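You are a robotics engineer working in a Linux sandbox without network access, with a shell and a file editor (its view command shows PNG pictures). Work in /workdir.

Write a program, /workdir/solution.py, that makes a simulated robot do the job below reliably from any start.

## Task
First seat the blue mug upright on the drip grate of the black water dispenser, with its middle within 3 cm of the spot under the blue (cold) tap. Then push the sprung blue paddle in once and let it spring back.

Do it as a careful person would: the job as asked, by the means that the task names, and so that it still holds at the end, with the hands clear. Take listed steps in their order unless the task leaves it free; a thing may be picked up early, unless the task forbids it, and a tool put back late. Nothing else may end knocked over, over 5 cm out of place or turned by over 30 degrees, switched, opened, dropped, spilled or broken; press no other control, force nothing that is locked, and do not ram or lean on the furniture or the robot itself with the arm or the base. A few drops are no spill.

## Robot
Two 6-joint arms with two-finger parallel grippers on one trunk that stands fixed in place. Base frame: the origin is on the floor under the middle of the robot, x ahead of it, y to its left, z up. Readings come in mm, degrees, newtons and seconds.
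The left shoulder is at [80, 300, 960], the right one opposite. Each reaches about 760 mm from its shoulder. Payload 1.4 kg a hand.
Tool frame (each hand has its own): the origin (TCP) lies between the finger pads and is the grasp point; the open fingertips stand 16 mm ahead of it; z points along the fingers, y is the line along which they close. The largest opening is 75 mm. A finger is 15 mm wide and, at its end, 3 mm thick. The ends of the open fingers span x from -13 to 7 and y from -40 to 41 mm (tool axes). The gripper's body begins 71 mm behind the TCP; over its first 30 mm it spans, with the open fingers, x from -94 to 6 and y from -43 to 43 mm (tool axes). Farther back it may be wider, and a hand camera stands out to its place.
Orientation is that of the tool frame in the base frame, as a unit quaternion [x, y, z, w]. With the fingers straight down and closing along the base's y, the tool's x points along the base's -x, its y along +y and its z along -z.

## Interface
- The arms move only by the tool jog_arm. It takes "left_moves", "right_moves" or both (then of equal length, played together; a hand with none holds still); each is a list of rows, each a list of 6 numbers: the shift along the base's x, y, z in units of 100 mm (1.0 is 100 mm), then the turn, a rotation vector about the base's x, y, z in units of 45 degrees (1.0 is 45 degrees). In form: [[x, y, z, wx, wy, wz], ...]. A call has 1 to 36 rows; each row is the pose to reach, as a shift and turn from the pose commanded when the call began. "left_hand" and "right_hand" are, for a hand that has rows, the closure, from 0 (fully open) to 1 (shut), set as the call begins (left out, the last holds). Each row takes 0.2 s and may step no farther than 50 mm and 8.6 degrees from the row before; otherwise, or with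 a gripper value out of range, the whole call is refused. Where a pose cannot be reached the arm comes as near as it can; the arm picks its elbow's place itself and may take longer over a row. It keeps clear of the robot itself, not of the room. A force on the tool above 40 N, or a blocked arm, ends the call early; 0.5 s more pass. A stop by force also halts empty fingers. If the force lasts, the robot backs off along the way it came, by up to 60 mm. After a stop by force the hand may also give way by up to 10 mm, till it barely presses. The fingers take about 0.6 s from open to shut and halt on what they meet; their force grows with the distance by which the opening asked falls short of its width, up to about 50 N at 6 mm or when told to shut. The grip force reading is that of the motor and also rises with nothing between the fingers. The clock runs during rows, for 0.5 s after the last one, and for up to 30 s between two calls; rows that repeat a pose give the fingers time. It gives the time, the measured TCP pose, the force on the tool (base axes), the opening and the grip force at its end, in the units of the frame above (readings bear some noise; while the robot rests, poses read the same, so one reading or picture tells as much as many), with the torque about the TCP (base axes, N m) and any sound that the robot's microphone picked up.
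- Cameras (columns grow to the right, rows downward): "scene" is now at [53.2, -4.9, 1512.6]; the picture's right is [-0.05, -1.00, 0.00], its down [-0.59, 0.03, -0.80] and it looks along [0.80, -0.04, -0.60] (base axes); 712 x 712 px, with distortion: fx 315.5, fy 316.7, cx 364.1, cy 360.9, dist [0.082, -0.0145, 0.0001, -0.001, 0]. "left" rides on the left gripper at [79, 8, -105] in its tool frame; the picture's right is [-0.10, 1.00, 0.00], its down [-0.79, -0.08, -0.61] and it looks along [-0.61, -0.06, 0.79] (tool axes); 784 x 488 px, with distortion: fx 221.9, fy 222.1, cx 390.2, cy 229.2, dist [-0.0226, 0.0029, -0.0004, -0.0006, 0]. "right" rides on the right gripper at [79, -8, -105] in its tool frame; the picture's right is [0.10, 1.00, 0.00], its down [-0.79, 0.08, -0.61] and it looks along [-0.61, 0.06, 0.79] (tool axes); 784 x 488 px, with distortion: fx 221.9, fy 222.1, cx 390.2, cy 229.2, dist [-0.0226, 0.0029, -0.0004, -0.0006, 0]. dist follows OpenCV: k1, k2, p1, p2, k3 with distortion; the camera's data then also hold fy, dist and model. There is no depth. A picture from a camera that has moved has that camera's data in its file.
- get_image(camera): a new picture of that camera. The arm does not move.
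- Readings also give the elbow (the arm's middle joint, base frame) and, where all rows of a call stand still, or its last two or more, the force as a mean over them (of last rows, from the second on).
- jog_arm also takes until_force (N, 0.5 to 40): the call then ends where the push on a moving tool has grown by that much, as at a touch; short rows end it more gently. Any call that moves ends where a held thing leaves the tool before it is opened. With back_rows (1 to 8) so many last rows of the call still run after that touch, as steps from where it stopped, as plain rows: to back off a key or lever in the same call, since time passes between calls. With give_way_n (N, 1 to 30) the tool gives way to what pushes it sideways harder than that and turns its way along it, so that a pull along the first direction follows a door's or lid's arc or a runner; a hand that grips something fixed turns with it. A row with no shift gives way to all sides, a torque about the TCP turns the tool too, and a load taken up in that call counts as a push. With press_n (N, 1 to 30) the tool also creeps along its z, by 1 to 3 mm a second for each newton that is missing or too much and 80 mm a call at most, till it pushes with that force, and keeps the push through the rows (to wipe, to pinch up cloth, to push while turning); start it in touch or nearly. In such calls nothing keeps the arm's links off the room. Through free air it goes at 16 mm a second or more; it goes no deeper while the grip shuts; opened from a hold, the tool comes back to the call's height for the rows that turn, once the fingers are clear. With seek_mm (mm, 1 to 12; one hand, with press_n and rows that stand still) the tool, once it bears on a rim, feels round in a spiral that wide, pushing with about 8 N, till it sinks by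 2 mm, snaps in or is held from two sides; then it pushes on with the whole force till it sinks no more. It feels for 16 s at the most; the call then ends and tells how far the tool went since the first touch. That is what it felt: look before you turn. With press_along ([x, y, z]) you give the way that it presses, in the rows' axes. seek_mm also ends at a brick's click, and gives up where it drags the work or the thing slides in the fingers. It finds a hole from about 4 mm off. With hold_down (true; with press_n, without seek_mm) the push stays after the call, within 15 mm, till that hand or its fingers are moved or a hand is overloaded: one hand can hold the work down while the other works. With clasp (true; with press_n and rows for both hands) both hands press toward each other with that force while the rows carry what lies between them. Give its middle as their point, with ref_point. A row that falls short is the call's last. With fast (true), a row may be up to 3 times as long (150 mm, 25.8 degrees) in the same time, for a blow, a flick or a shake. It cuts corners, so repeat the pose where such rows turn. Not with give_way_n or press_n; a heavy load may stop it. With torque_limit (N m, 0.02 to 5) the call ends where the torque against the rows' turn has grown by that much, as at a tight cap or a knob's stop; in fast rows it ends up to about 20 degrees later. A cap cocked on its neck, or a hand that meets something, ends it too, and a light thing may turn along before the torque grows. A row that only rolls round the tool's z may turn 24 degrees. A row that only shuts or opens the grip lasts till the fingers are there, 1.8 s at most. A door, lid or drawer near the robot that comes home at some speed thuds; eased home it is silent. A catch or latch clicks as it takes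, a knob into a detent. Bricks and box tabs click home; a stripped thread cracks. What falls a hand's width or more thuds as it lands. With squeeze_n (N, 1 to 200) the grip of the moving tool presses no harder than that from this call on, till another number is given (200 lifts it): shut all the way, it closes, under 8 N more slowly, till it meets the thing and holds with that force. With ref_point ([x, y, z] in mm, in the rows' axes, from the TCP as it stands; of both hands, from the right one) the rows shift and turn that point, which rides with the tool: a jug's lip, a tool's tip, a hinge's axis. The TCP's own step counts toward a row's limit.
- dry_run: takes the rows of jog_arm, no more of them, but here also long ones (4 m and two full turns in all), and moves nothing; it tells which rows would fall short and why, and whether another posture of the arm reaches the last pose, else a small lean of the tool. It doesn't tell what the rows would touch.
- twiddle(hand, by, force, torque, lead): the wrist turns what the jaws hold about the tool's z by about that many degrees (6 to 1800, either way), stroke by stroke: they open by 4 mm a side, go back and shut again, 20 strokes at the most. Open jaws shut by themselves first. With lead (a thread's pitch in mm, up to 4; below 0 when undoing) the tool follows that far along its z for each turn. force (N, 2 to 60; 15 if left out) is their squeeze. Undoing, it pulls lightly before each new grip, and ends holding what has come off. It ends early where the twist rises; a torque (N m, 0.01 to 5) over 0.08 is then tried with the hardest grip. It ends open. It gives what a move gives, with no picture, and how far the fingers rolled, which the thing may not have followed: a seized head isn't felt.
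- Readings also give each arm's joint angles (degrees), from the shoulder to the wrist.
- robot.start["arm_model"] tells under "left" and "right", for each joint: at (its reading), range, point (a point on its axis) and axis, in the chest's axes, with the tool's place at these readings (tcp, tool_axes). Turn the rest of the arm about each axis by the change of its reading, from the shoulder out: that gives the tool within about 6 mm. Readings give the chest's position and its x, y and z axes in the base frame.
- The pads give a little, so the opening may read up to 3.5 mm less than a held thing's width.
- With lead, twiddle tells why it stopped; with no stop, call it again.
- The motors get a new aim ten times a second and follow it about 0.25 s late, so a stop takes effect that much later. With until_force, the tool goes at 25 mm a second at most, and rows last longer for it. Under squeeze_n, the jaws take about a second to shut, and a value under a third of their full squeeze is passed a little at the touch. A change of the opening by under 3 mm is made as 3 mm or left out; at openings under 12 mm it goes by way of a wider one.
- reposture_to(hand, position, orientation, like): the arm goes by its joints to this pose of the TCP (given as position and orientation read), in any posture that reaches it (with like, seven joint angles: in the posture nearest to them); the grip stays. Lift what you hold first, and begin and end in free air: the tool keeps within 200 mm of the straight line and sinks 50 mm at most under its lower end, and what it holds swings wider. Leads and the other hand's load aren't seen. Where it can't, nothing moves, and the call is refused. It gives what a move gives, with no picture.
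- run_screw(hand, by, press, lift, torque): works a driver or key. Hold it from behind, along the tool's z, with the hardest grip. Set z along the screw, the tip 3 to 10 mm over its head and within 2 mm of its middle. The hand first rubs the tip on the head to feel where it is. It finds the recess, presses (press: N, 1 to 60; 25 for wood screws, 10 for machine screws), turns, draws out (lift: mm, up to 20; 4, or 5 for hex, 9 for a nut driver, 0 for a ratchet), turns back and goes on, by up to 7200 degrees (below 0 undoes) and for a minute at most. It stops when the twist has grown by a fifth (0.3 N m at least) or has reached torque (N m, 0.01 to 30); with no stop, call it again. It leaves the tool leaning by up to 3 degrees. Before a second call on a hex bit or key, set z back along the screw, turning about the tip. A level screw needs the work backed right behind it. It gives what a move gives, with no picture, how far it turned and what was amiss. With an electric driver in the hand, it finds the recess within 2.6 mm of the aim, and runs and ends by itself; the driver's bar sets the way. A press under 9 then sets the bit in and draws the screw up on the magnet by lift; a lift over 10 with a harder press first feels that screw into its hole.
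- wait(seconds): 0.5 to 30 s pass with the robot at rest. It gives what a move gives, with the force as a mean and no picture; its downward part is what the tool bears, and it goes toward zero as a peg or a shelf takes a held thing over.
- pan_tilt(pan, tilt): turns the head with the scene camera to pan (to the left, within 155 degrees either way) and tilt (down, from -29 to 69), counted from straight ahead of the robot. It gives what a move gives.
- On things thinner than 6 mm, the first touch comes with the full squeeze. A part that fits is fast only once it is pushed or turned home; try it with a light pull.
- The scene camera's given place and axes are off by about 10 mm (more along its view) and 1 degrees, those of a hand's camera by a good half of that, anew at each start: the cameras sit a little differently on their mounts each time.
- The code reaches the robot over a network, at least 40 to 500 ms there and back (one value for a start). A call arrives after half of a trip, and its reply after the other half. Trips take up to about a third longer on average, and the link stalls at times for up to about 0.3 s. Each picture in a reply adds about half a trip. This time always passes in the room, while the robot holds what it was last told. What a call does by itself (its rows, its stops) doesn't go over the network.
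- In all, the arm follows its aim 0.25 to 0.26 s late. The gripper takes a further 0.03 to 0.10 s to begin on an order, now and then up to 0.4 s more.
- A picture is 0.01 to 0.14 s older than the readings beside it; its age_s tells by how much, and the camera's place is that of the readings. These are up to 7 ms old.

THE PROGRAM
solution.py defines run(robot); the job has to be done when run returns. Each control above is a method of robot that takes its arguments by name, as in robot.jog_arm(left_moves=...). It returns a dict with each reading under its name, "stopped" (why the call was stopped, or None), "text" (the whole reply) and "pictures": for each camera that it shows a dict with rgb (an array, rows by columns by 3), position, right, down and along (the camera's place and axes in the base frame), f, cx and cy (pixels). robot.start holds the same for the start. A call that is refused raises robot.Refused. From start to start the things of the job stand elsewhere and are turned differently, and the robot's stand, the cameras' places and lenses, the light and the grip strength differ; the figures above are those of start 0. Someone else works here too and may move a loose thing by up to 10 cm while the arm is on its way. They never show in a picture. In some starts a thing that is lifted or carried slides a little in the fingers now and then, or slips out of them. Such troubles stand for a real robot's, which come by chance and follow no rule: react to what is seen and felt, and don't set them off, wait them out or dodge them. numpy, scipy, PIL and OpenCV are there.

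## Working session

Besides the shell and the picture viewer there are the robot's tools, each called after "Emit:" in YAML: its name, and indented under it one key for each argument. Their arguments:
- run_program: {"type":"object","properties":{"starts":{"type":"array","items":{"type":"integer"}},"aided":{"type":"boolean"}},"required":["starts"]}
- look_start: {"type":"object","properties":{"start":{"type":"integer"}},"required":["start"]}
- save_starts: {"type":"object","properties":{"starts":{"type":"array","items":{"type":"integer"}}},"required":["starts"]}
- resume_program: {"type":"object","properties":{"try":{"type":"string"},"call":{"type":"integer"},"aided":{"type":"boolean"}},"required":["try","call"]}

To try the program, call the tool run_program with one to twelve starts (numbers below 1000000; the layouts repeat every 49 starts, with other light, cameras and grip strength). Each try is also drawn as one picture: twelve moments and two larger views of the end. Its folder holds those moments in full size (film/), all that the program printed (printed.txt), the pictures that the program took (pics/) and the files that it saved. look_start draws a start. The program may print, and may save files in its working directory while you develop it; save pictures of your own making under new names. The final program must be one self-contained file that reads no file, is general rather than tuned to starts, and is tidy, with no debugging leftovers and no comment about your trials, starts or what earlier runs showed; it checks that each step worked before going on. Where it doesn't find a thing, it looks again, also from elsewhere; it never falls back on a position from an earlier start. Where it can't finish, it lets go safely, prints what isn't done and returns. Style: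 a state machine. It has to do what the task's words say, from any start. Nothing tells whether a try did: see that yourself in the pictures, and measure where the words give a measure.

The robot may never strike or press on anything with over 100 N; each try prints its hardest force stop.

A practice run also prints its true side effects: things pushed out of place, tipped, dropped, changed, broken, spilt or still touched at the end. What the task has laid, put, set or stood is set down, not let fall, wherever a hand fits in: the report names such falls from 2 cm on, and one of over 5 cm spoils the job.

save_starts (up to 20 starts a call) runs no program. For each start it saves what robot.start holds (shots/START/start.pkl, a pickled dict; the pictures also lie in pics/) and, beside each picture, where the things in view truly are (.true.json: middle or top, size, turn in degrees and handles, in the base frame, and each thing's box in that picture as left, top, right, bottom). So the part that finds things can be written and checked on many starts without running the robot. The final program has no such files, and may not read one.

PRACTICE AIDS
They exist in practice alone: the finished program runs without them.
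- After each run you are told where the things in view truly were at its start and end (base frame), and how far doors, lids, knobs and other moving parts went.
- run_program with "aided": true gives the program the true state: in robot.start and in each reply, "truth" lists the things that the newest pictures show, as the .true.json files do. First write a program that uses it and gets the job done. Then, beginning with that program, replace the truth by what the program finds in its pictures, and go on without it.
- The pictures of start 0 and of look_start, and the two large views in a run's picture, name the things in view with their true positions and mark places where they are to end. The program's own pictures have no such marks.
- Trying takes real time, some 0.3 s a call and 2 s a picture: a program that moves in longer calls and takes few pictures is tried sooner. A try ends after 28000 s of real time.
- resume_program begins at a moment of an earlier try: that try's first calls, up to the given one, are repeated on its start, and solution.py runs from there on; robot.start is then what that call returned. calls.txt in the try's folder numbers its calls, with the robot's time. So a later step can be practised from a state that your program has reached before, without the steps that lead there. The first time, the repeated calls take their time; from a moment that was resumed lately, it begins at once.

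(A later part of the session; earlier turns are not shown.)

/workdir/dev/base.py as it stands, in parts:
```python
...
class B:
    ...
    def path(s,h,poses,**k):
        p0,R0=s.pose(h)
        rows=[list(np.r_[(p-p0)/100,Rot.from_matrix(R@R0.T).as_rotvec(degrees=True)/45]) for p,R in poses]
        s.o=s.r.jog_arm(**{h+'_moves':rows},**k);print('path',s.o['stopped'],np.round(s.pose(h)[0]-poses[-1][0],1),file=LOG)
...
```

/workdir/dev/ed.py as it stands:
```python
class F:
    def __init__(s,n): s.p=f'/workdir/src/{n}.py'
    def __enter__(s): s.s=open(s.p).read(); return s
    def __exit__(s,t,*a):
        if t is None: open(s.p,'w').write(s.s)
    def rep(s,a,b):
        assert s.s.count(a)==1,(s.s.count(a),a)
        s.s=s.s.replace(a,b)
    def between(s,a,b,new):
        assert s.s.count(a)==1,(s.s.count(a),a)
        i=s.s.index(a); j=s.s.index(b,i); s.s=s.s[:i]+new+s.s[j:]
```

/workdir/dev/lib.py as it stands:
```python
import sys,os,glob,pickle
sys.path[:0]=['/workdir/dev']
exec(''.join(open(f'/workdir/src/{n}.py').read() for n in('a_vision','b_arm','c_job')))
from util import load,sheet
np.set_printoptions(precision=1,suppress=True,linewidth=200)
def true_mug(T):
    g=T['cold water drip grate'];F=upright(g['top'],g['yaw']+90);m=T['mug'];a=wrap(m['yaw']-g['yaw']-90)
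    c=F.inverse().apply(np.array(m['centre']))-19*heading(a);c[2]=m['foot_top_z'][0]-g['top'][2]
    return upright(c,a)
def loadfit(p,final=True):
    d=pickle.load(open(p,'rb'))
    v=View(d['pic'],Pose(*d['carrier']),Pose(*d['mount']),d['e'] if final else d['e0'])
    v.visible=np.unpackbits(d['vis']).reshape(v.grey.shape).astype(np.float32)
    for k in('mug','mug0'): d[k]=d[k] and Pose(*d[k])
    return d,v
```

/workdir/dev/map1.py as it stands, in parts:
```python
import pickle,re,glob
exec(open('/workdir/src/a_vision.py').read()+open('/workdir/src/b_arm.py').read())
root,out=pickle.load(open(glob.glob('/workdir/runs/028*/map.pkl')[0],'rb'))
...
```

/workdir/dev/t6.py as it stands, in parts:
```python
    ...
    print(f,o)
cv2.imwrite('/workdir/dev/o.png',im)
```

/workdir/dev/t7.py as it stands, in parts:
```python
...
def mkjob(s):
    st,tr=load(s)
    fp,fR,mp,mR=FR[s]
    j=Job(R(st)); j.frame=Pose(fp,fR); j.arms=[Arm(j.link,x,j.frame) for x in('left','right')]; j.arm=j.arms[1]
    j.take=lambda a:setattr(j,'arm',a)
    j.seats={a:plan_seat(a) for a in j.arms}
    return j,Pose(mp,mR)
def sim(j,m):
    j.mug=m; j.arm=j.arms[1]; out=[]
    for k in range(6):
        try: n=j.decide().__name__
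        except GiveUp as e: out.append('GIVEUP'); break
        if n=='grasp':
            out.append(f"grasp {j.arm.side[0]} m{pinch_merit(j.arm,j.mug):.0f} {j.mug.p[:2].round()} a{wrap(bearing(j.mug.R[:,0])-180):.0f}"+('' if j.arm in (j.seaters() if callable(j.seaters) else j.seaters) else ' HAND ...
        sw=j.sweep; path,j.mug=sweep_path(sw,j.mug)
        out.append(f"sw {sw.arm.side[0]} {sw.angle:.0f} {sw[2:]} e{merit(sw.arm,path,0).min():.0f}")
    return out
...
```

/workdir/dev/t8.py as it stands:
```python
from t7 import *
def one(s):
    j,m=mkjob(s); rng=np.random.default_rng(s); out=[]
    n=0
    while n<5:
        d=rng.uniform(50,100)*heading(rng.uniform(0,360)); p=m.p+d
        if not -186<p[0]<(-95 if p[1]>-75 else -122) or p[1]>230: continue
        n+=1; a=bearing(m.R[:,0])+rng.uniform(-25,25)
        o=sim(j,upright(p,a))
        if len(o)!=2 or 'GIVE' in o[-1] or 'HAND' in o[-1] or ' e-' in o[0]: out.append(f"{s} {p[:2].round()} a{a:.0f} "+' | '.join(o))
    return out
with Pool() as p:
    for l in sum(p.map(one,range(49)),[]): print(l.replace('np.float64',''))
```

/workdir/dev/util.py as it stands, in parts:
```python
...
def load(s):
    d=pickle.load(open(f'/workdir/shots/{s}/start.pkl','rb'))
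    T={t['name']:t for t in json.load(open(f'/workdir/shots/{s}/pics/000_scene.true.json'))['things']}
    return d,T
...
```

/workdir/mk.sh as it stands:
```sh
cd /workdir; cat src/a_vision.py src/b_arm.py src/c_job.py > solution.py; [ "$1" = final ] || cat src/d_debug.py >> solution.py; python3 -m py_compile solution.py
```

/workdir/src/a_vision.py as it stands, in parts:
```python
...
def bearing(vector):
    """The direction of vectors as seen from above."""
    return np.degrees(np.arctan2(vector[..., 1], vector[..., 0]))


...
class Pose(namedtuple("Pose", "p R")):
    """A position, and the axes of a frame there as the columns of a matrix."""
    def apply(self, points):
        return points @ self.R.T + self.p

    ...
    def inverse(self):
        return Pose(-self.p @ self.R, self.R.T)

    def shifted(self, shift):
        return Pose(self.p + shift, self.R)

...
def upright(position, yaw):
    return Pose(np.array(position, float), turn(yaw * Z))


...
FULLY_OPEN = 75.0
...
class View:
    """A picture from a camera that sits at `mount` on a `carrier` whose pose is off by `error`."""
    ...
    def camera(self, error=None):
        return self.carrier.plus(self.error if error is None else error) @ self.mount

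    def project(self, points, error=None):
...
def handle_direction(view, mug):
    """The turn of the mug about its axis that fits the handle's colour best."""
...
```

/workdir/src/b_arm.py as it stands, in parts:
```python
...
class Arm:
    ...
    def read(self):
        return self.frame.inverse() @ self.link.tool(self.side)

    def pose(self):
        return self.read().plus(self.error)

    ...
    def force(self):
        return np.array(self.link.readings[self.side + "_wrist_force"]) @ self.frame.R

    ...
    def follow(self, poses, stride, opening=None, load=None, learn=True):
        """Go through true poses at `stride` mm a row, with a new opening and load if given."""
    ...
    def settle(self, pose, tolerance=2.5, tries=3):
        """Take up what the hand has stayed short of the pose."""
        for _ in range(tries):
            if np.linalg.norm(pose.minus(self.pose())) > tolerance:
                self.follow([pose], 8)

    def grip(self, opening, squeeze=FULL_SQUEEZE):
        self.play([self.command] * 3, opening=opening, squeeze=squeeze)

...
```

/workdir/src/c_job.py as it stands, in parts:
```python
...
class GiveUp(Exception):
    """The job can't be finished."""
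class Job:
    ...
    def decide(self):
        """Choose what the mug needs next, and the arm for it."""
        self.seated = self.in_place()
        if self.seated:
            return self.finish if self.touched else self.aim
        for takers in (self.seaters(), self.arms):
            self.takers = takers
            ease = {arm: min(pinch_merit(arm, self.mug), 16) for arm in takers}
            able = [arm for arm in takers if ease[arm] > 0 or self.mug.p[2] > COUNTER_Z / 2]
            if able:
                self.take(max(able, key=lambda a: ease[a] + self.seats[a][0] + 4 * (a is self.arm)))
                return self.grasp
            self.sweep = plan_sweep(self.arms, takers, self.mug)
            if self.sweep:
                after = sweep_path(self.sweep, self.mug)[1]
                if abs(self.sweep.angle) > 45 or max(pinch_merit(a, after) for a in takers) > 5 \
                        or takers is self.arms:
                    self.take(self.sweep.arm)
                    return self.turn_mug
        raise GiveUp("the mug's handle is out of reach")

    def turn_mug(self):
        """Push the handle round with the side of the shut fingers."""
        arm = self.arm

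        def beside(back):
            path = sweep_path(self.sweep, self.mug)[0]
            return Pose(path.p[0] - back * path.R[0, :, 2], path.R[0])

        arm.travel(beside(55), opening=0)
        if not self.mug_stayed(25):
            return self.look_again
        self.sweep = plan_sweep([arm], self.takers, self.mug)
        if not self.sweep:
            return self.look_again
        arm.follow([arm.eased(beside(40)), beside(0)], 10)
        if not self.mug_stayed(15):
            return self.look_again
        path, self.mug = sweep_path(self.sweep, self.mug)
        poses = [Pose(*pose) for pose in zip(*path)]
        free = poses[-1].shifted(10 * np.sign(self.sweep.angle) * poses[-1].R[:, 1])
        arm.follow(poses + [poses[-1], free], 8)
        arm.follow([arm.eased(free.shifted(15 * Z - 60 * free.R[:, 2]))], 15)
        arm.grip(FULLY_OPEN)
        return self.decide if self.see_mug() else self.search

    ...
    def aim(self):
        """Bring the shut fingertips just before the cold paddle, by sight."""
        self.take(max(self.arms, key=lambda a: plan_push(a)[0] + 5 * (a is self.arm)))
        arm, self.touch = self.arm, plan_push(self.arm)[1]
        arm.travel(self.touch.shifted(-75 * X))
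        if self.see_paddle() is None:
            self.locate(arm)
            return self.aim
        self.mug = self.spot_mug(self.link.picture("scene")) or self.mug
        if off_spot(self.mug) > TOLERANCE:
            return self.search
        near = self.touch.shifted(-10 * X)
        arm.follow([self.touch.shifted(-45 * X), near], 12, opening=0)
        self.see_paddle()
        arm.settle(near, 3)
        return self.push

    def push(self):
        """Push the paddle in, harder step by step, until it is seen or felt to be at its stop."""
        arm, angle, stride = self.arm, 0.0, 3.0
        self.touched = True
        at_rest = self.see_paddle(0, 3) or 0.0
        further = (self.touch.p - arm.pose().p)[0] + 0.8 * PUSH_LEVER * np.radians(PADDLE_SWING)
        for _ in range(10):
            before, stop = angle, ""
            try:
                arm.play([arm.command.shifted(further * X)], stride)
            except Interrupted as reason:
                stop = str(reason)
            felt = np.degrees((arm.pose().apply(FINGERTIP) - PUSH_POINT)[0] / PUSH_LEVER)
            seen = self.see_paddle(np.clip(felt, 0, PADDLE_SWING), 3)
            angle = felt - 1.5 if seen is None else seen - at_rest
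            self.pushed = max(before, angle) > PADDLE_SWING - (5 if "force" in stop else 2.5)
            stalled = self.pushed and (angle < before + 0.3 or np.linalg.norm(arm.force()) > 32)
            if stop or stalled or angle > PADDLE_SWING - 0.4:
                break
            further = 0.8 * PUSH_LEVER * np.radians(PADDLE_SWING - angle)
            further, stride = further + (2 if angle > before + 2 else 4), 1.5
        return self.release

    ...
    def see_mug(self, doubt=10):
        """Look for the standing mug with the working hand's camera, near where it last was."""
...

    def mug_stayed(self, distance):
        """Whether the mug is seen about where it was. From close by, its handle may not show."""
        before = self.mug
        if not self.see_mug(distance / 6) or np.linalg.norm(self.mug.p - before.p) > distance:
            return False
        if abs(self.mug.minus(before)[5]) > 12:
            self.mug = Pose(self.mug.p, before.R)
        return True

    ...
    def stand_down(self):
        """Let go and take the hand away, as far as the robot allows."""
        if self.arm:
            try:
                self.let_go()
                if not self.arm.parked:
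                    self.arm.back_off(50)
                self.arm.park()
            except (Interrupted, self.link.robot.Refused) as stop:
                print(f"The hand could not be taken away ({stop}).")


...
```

```bash
cd /workdir && f(){ sed 's/  */ /g' | cut -c1-220; }; grep -v "miss" runs/030_start139/log.txt | tail -17 | f; echo; grep -A14 "STATE push" runs/030_start150/log.txt | grep "mv\|paddle" | f; echo; grep -A32 "STATE lift" runs/030_start130/log.txt | grep -v miss | f
```

```text
[14.0] STATE turn_mug right (np.float64(-74.90960401586977), 0.12, 56, (90, 5), 22) | true [-125.7 160.4] z-40 a-90 tilt0 pad-0.0
[17.2] mv r 7 [-166.8 68. 33.1] y-0 p22 reach71 clr62 cmd [-0.3 -3.6 -8.5] F [0.1 1.5 1.9] w 0.0 
[17.2] fit 6 cold0.06/0.06 hot0.00/0.00 tray0.90/0.90 mug0.00/1.00 nose0.00/0.00
[17.2] fit 7 cold0.06/0.06 hot0.00/0.00 tray1.00/1.00 mug0.88/1.00 nose0.00/0.00
[17.2] fit 8 cold0.06/0.06 hot0.00/0.00 tray1.00/1.00 mug0.89/1.00 nose0.00/0.00
[17.2] see True [-110.3 257.2 -40. ] a-84 lean0.0 e [ 16.1 -0.3 -12.8 -2. 2.6 -0. ] | true [-114.2 259.4] z-40 a-85 tilt0 pad-0.0
[17.2] STATE look_again right | true [-114.2 259.4] z-40 a-85 tilt0 pad-0.0
[20.0] mv r 5 [-223.6 67.4 25.4] y0 p23 reach100 clr54 cmd [-0.9 0.6 8. ] F [ 8.6 3.6 -1.2] w 0.0 
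[21.4] mv r 2 [-252.2 67.6 57.9] y0 p25 reach98 clr91 cmd [-2.8 -0.1 11.1] F [-2. -3.1 -3.7] w 75.0 
[21.4] fit 9 cold0.42/0.52 hot1.00/1.00 tray1.00/1.00 mug0.93/1.00 nose0.47/0.47
[21.4] fit 10 cold0.42/0.52 hot1.00/1.00 tray1.00/1.00 mug0.93/1.00 nose0.47/0.47
[21.4] fit 11 cold0.42/0.52 hot1.00/1.00 tray1.00/1.00 mug0.93/1.00 nose0.47/0.47
[21.4] see True [-112.8 259.3 -40. ] a-49 lean0.0 e [ 13.4 -1.4 -13.6 -2.1 1.9 -0.3] | true [-114.2 259.4] z-40 a-85 tilt0 pad-0.0
[21.4] STATE decide right | true [-114.2 259.4] z-40 a-85 tilt0 pad-0.0
[25.0] mv r 4 [-305.5 67.2 61. ] y0 p24 reach91 clr120 cmd [-1.2 -0.8 3.8] F [4.7 3.1 0.1] w 75.0 
[29.4] mv r 17 [-526.1 -343.2 115.8] y-37 p40 reach68 clr313 cmd [-1.2 0.9 -0.3] F [-0.7 1.3 -2.5] w 75.0 
[29.4] END [-112.8 259.3 -40. ] a-49 lean0.0 | true [-114.2 259.4] z-40 a-85 tilt0 pad-0.0 cpu 4

[70.3] paddle 0.2 tip [-9.4 0.8 -3.8] F [ 1.1 -1. -2.4] e [-39. -3. 11.7 -0.1 -0.4 1.6] pad-0.0
[72.6] mv l 1 [-72.1 3.8 200.7] y-4 p-9 reach44 clr-5 cmd [ 8.1 1. -4.2] F [-17.7 8.3 -3.7] w 0.0 
[72.6] paddle 0.5 tip [ 1. 2.4 17.5] F [-17.7 8.3 -3.7] e [-41.2 -3.2 13.2 -0.3 -0.4 1.3] 0 pad0.9
[75.5] mv l 1 [-63.5 3.3 202.1] y-3 p-7 reach31 clr-14 cmd [13.2 1.4 -4.2] F [-23.4 9.7 -4.7] w 0.0 
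[75.5] paddle 7.2 tip [11.1 2.3 17.4] F [-23.4 9.7 -4.7] e [-41.8 -3.4 13.5 -0.3 -0.4 1.4] 0 pad7.5
[77.0] mv l 1 [-61.6 3.4 202.5] y-2 p-7 reach28 clr-15 cmd [15.5 1. -4.3] F [-25.6 8.5 -3.5] w 0.0 
[77.0] paddle 8.4 tip [12.9 2.3 17.4] F [-25.6 8.5 -3.5] e [-42.5 -3.9 13.5 -0.3 -0.4 1.3] 0 pad9.0

[47.2] STATE lift right | true [-137.5 -95.7] z-40 a-166 tilt0 pad-0.0
[49.5] mv r 6 [-191.4 -107.3 25.4] y14 p18 reach125 clr55 cmd [ 7.3 0.9 48. ] F [ 2.5 0.5 -3.7] w 12.2 | true [-138.5 -95.8] z-30 a-166 tilt1 pad-0.0
[49.5] fit 24 cold0.00/0.00 hot0.48/0.48 tray1.00/1.00 mug0.66/0.67 nose0.50/0.50
[49.5] fit 25 cold0.00/0.00 hot0.48/0.48 tray1.00/1.00 mug0.66/0.67 nose0.50/0.50
[49.5] hold True [-138.9 -95.1 -29.6] a-165 lean0.4 inhand [-2.3 0.4 2.1 -0.1 1.6 0.9] e [ 17.8 6.8 -15. -6.7 3.7 1.8] | true [-138.5 -95.8] z-30 a-166 tilt1 pad-0.0
[49.5] STATE carry right [-4. 3. 0.] a-160 lean0.0 | true [-138.5 -95.8] z-30 a-166 tilt1 pad-0.0
[51.9] mv r 1 [-187.3 -108.3 27.7] y14 p18 reach125 clr57 cmd [ 9.4 2.8 34.8] F [-4.7 -1.7 -4.9] w 12.2 | true [-135.6 -94.6] z-23 a-166 tilt1 pad-0.0
[53.9] mv r 5 [-175.3 -13.3 30.9] y19 p18 reach115 clr61 cmd [ 6.2 5.3 33.8] F [-6.6 -5.6 -5.9] w 12.2 | true [-123.1 2.1] z-20 a-160 tilt0 pad-0.0
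[53.9] fit 26 cold0.00/0.00 hot0.00/0.00 tray1.00/1.00 mug0.65/0.67 nose0.40/0.40
[53.9] fit 27 cold0.00/0.00 hot0.00/0.00 tray1.00/1.00 mug0.65/0.67 nose0.40/0.40
[53.9] hold True [-123.8 4.1 -18.6] a-160 lean0.7 inhand [-2.5 0.6 2.4 0.2 1.8 0.2] e [ 18.8 6.6 -13.8 -7.1 3.4 2.4] | true [-123.1 2.1] z-20 a-160 tilt0 pad-0.0
[56.3] mv r 2 [-155.6 -17.1 70.4] y20 p19 reach84 clr73 cmd [ 7.5 4. 34. ] F [-11.2 -6.6 -6. ] w 12.2 | true [-106.1 2. ] z18 a-160 tilt1 pad-0.0
[58.0] mv r 3 [-105.7 -16.5 72.5] y20 p19 reach47 clr53 cmd [ 7.5 3. 33.5] F [-10. -6.2 -6. ] w 12.2 | true [-60.1 3.4] z17 a-160 tilt1 pad-0.0
[59.6] mv r 3 [-53.2 -13.8 68.9] y20 p19 reach6 clr19 cmd [ 5.3 1.1 35.9] F [-14.1 -8.1 -7.4] w 12.2 | true [-20.3 8.5] z5 a-160 tilt2 pad-0.0
[59.6] fit 28 cold0.00/0.00 hot0.12/0.12 tray0.03/0.87 mug0.67/0.68 nose0.00/0.00
[59.6] fit 29 cold0.00/0.00 hot0.06/0.18 tray0.07/0.93 mug0.67/0.68 nose0.00/0.00
[59.6] hold True [-4.1 7.3 20.5] a-160 lean3.2 inhand [-1.2 0.3 1.2 -0.1 0.2 -1.1] e [ 16.3 10.7 -12.5 -9. -0.4 3.5] | true [-20.3 8.5] z5 a-160 tilt2 pad-0.0
[59.6] STATE set_down right | true [-20.3 8.5] z5 a-160 tilt2 pad-0.0
[63.5] mv r 9 [-55.2 -13.9 62.4] y22 p16 reach12 clr23 cmd [ 1.2 -3.4 -3. ] F [-12.4 -6.5 -4.5] w 12.2 | true [-17.1 4.7] z-1 a-160 tilt4 pad-0.0
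[63.5] fit 30 cold0.00/0.00 hot0.16/0.16 tray0.73/1.00 mug0.66/0.67 nose0.00/0.00
[63.5] fit 31 cold0.00/0.00 hot0.16/0.16 tray0.73/1.00 mug0.66/0.67 nose0.00/0.00
[63.5] hold True [-13.5 7. 3. ] a-159 lean3.7 inhand [ 0.3 0.3 1.5 0. -2.4 -1.6] e [ 10.7 9.7 -21.9 -6. 1.4 4.1] | true [-18.1 4.6] z-1 a-160 tilt4 pad-0.0
[65.7] mv r 1 [-61.3 -14.7 53.3] y23 p17 reach12 clr23 cmd [ 0.4 -0.2 -0.4] F [-6.6 -3.1 -2.1] w 12.2 | true [-18.1 4.6] z-1 a-160 tilt4 pad-0.0
[67.5] mv r 3 [-61.1 -14. 51.4] y23 p17 reach12 clr16 cmd [ 0.2 -0.9 1.5] F [ 1.4 1.4 -0.1] w 36.3 
[67.5] STATE look_again right | true [-18.6 6.8] z0 a-156 tilt0 pad-0.0
[69.5] mv r 5 [-116.7 -36.7 49.1] y22 p17 reach65 clr28 cmd [-1.9 -0.6 9.7] F [9.5 5. 2.4] w 36.3 
```

```bash
cd /workdir && cat > dev/hd.py <<'EOF'
import pickle,sys
exec(open('/workdir/src/a_vision.py').read())
d=pickle.load(open(f'/workdir/runs/{sys.argv[1]}/fit{int(sys.argv[2]):03d}.pkl','rb'))
v=View(d['pic'],Pose(*d['carrier']),Pose(*d['mount']),d['e']);v.visible=np.unpackbits(d['vis'])[:v.grey.size].reshape(v.grey.shape).astype(np.float32)
m=Pose(*d['mug']);c=v.project(m.apply(np.array([0,0,50.]))).astype(int)
print(handle_direction(v,m),bearing(v.camera().p-m.p))
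sl=np.s_[max(0,c[1]-70):c[1]+70,max(0,c[0]-90):c[0]+90]
ims=[np.asarray(d['pic']['rgb'])[sl][...,::-1]]+[np.repeat(((x[sl]+1)*127)[...,None],3,2).astype(np.uint8) for x in(v.is_blue,v.is_handle)]
cv2.imwrite('/workdir/dev/o.png',cv2.resize(np.hstack([i[::-1,::-1] for i in ims]),None,fx=2.4,fy=2.4))
EOF
python3 dev/hd.py 030_start139 9
```

```text
-48.63429020765405 -143.18372382267498
```

View /workdir/dev/o.png

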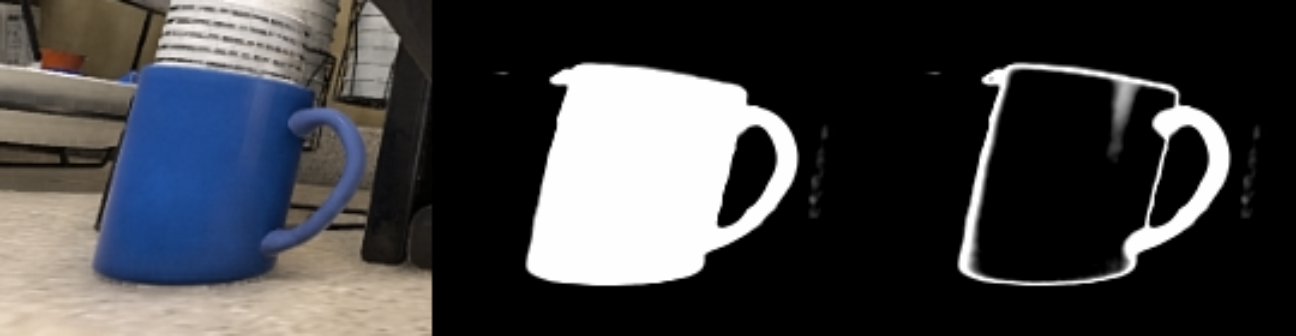

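```bash
cd /workdir/dev && cat > /tmp/e4.py <<'EOF'
from ed import F
with F('c_job') as f:
    f.rep('''        raise GiveUp("the mug's handle is out of reach")
''','''        if not self.arm.parked:
            return self.search
        raise GiveUp("the mug's handle is out of reach")
''')
    f.rep('''        arm.grip(FULLY_OPEN)
        return self.decide if self.see_mug() else self.search''','''        arm.grip(FULLY_OPEN)
        return self.decide if self.see_handle() else self.search''')
    f.rep('''        return self.decide if self.see_mug() else self.search''','''        return self.decide if self.see_handle() else self.search''')
    f.rep('''    def mug_stayed(self''','''    def see_handle(self):
        """Whether the mug is seen with its handle toward the hand; in profile its turn is unclear."""
        if not self.see_mug():
            return False
        return abs(bearing((self.mug.inverse() @ self.arm.pose() @ self.arm.mount).p)) < 40

    def mug_stayed(self''')
    f.rep('''        arm.settle(near, 3)
''','''        arm.settle(near, 3)
        arm.follow([self.touch.shifted(-6 * X)], 3)
''')
    f.rep('near = self.touch.shifted(-10 * X)','near = self.touch.shifted(-14 * X)')
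    f.rep('''            felt = np.degrees(''','''            at_stop = np.linalg.norm(arm.force()) > 32 or "thud" in self.link.readings["text"]
            felt = np.degrees(''')
    f.rep('''(angle < before + 0.3 or np.linalg.norm(arm.force()) > 32)''','''(at_stop or angle < before + 0.3)''')
    f.rep('''(2 if angle > before + 2 else 4), 1.5''','''(2 if self.pushed or angle > before + 2 else 4), 1.5''')
EOF
PYTHONPATH=. python3 /tmp/e4.py; cd ..; sh mk.sh; cat > /tmp/t.py <<'EOF'
import sys; sys.path[:0]=['/workdir/dev']
from t7 import *
j,m=mkjob(41)
for x,y,a in ((-114,259,-85),(-114,259,-70),(-114,259,-55),(-100,230,-75),(-140,260,-70)): print(x,y,a,sim(j,upright((x,y,-40),a)))
EOF
python3 /tmp/t.py; python3 dev/t8.py | cut -c1-210 > /tmp/t8.txt; wc -l /tmp/t8.txt; grep "GIVE" /tmp/t8.txt; grep -h "true" runs/030_start149/log.txt | sed 's/.*| //' | uniq | head -3
```

```text
-114 259 -85 ['sw l -50 (0.12, 56, (90, 20), 30) e20', 'grasp r m15 [-128.  293.] a45']
-114 259 -70 ['sw l -65 (0.12, 68, (90, 5), 22) e5', 'grasp r m23 [-140.  295.] a45']
0 /tmp/t8.txt
true [-141.7 -205.4] z-40 a-90 tilt0 pad-0.0
true [-148.6 -273.1] z-40 a-82 tilt0 pad-0.0
true [-138.5 -205.9] z-40 a-163 tilt0 pad-0.0Traceback (most recent call last):
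  File "/tmp/t.py", line 4, in <module>
    for x,y,a in ((-114,259,-85),(-114,259,-70),(-114,259,-55),(-100,230,-75),(-140,260,-70)): print(x,y,a,sim(j,upright((x,y,-40),a)))
                                                                                                           ~~~^^^^^^^^^^^^^^^^^^^^^^^^
  File "/workdir/dev/t7.py", line 24, in sim
    sw=j.sweep; path,j.mug=sweep_path(sw,j.mug)
                           ~~~~~~~~~~^^^^^^^^^^
  File "<string>", line 862, in sweep_path
AttributeError: 'NoneType' object has no attribute 'angle'
multiprocessing.pool.RemoteTraceback: 
"""
Traceback (most recent call last):
  File "/workdir/dev/t8.py", line 9, in one
    o=sim(j,upright(p,a))
  File "/workdir/dev/t7.py", line 24, in sim
    sw=j.sweep; path,j.mug=sweep_path(sw,j.mug)
                           ~~~~~~~~~~^^^^^^^^^^
  File "<string>", line 862, in sweep_path
AttributeError: 'NoneType' object has no attribute 'angle'
"""

The above exception was the direct cause of the following exception:

Traceback (most recent call last):
  File "/workdir/dev/t8.py", line 13, in <module>
    for l in sum(p.map(one,range(49)),[]): print(l.replace('np.float64',''))
                 ~~~~~^^^^^^^^^^^^^^^
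AttributeError: 'NoneType' object has no attribute 'angle'
```

```bash
cd /workdir && sed -i "s/        if n=='grasp':/        if n=='search': out.append('GIVEUP'); break\n        if n=='grasp':/" dev/t7.py && sed -i 's/p\[1\]>230/p[1]>275/; s/uniform(-25,25)/uniform(-12,12)/; s/n<5/n<8/' dev/t8.py && python3 /tmp/t.py; python3 dev/t8.py | cut -c1-210 > /tmp/t8.txt; wc -l /tmp/t8.txt; grep -c HAND /tmp/t8.txt; grep "GIVE" /tmp/t8.txt
```

```text
-114 259 -85 ['sw l -50 (0.12, 56, (90, 20), 30) e20', 'grasp r m15 [-128.  293.] a45']
-114 259 -70 ['sw l -65 (0.12, 68, (90, 5), 22) e5', 'grasp r m23 [-140.  295.] a45']
-114 259 -55 ['GIVEUP']
-100 230 -75 ['sw l -75 (0.12, 56, (90, 5), 22) e-3', 'grasp r m22 [-123.  276.] a30']
-140 260 -70 ['sw l -80 (0.25, 56, (90, 20), 30) e8', 'grasp r m25 [-162.  317.] a30']
10 /tmp/t8.txt
0
7 [-126. -474.] a-90 GIVEUP
19 [-122. -221.] a-78 GIVEUP
19 [-175. -242.] a-89 GIVEUP
19 [-155. -241.] a-87 GIVEUP
19 [-124. -262.] a-90 GIVEUP
19 [-152. -237.] a-88 GIVEUP
19 [-128. -167.] a-80 GIVEUP
19 [-128. -173.] a-86 GIVEUP
```

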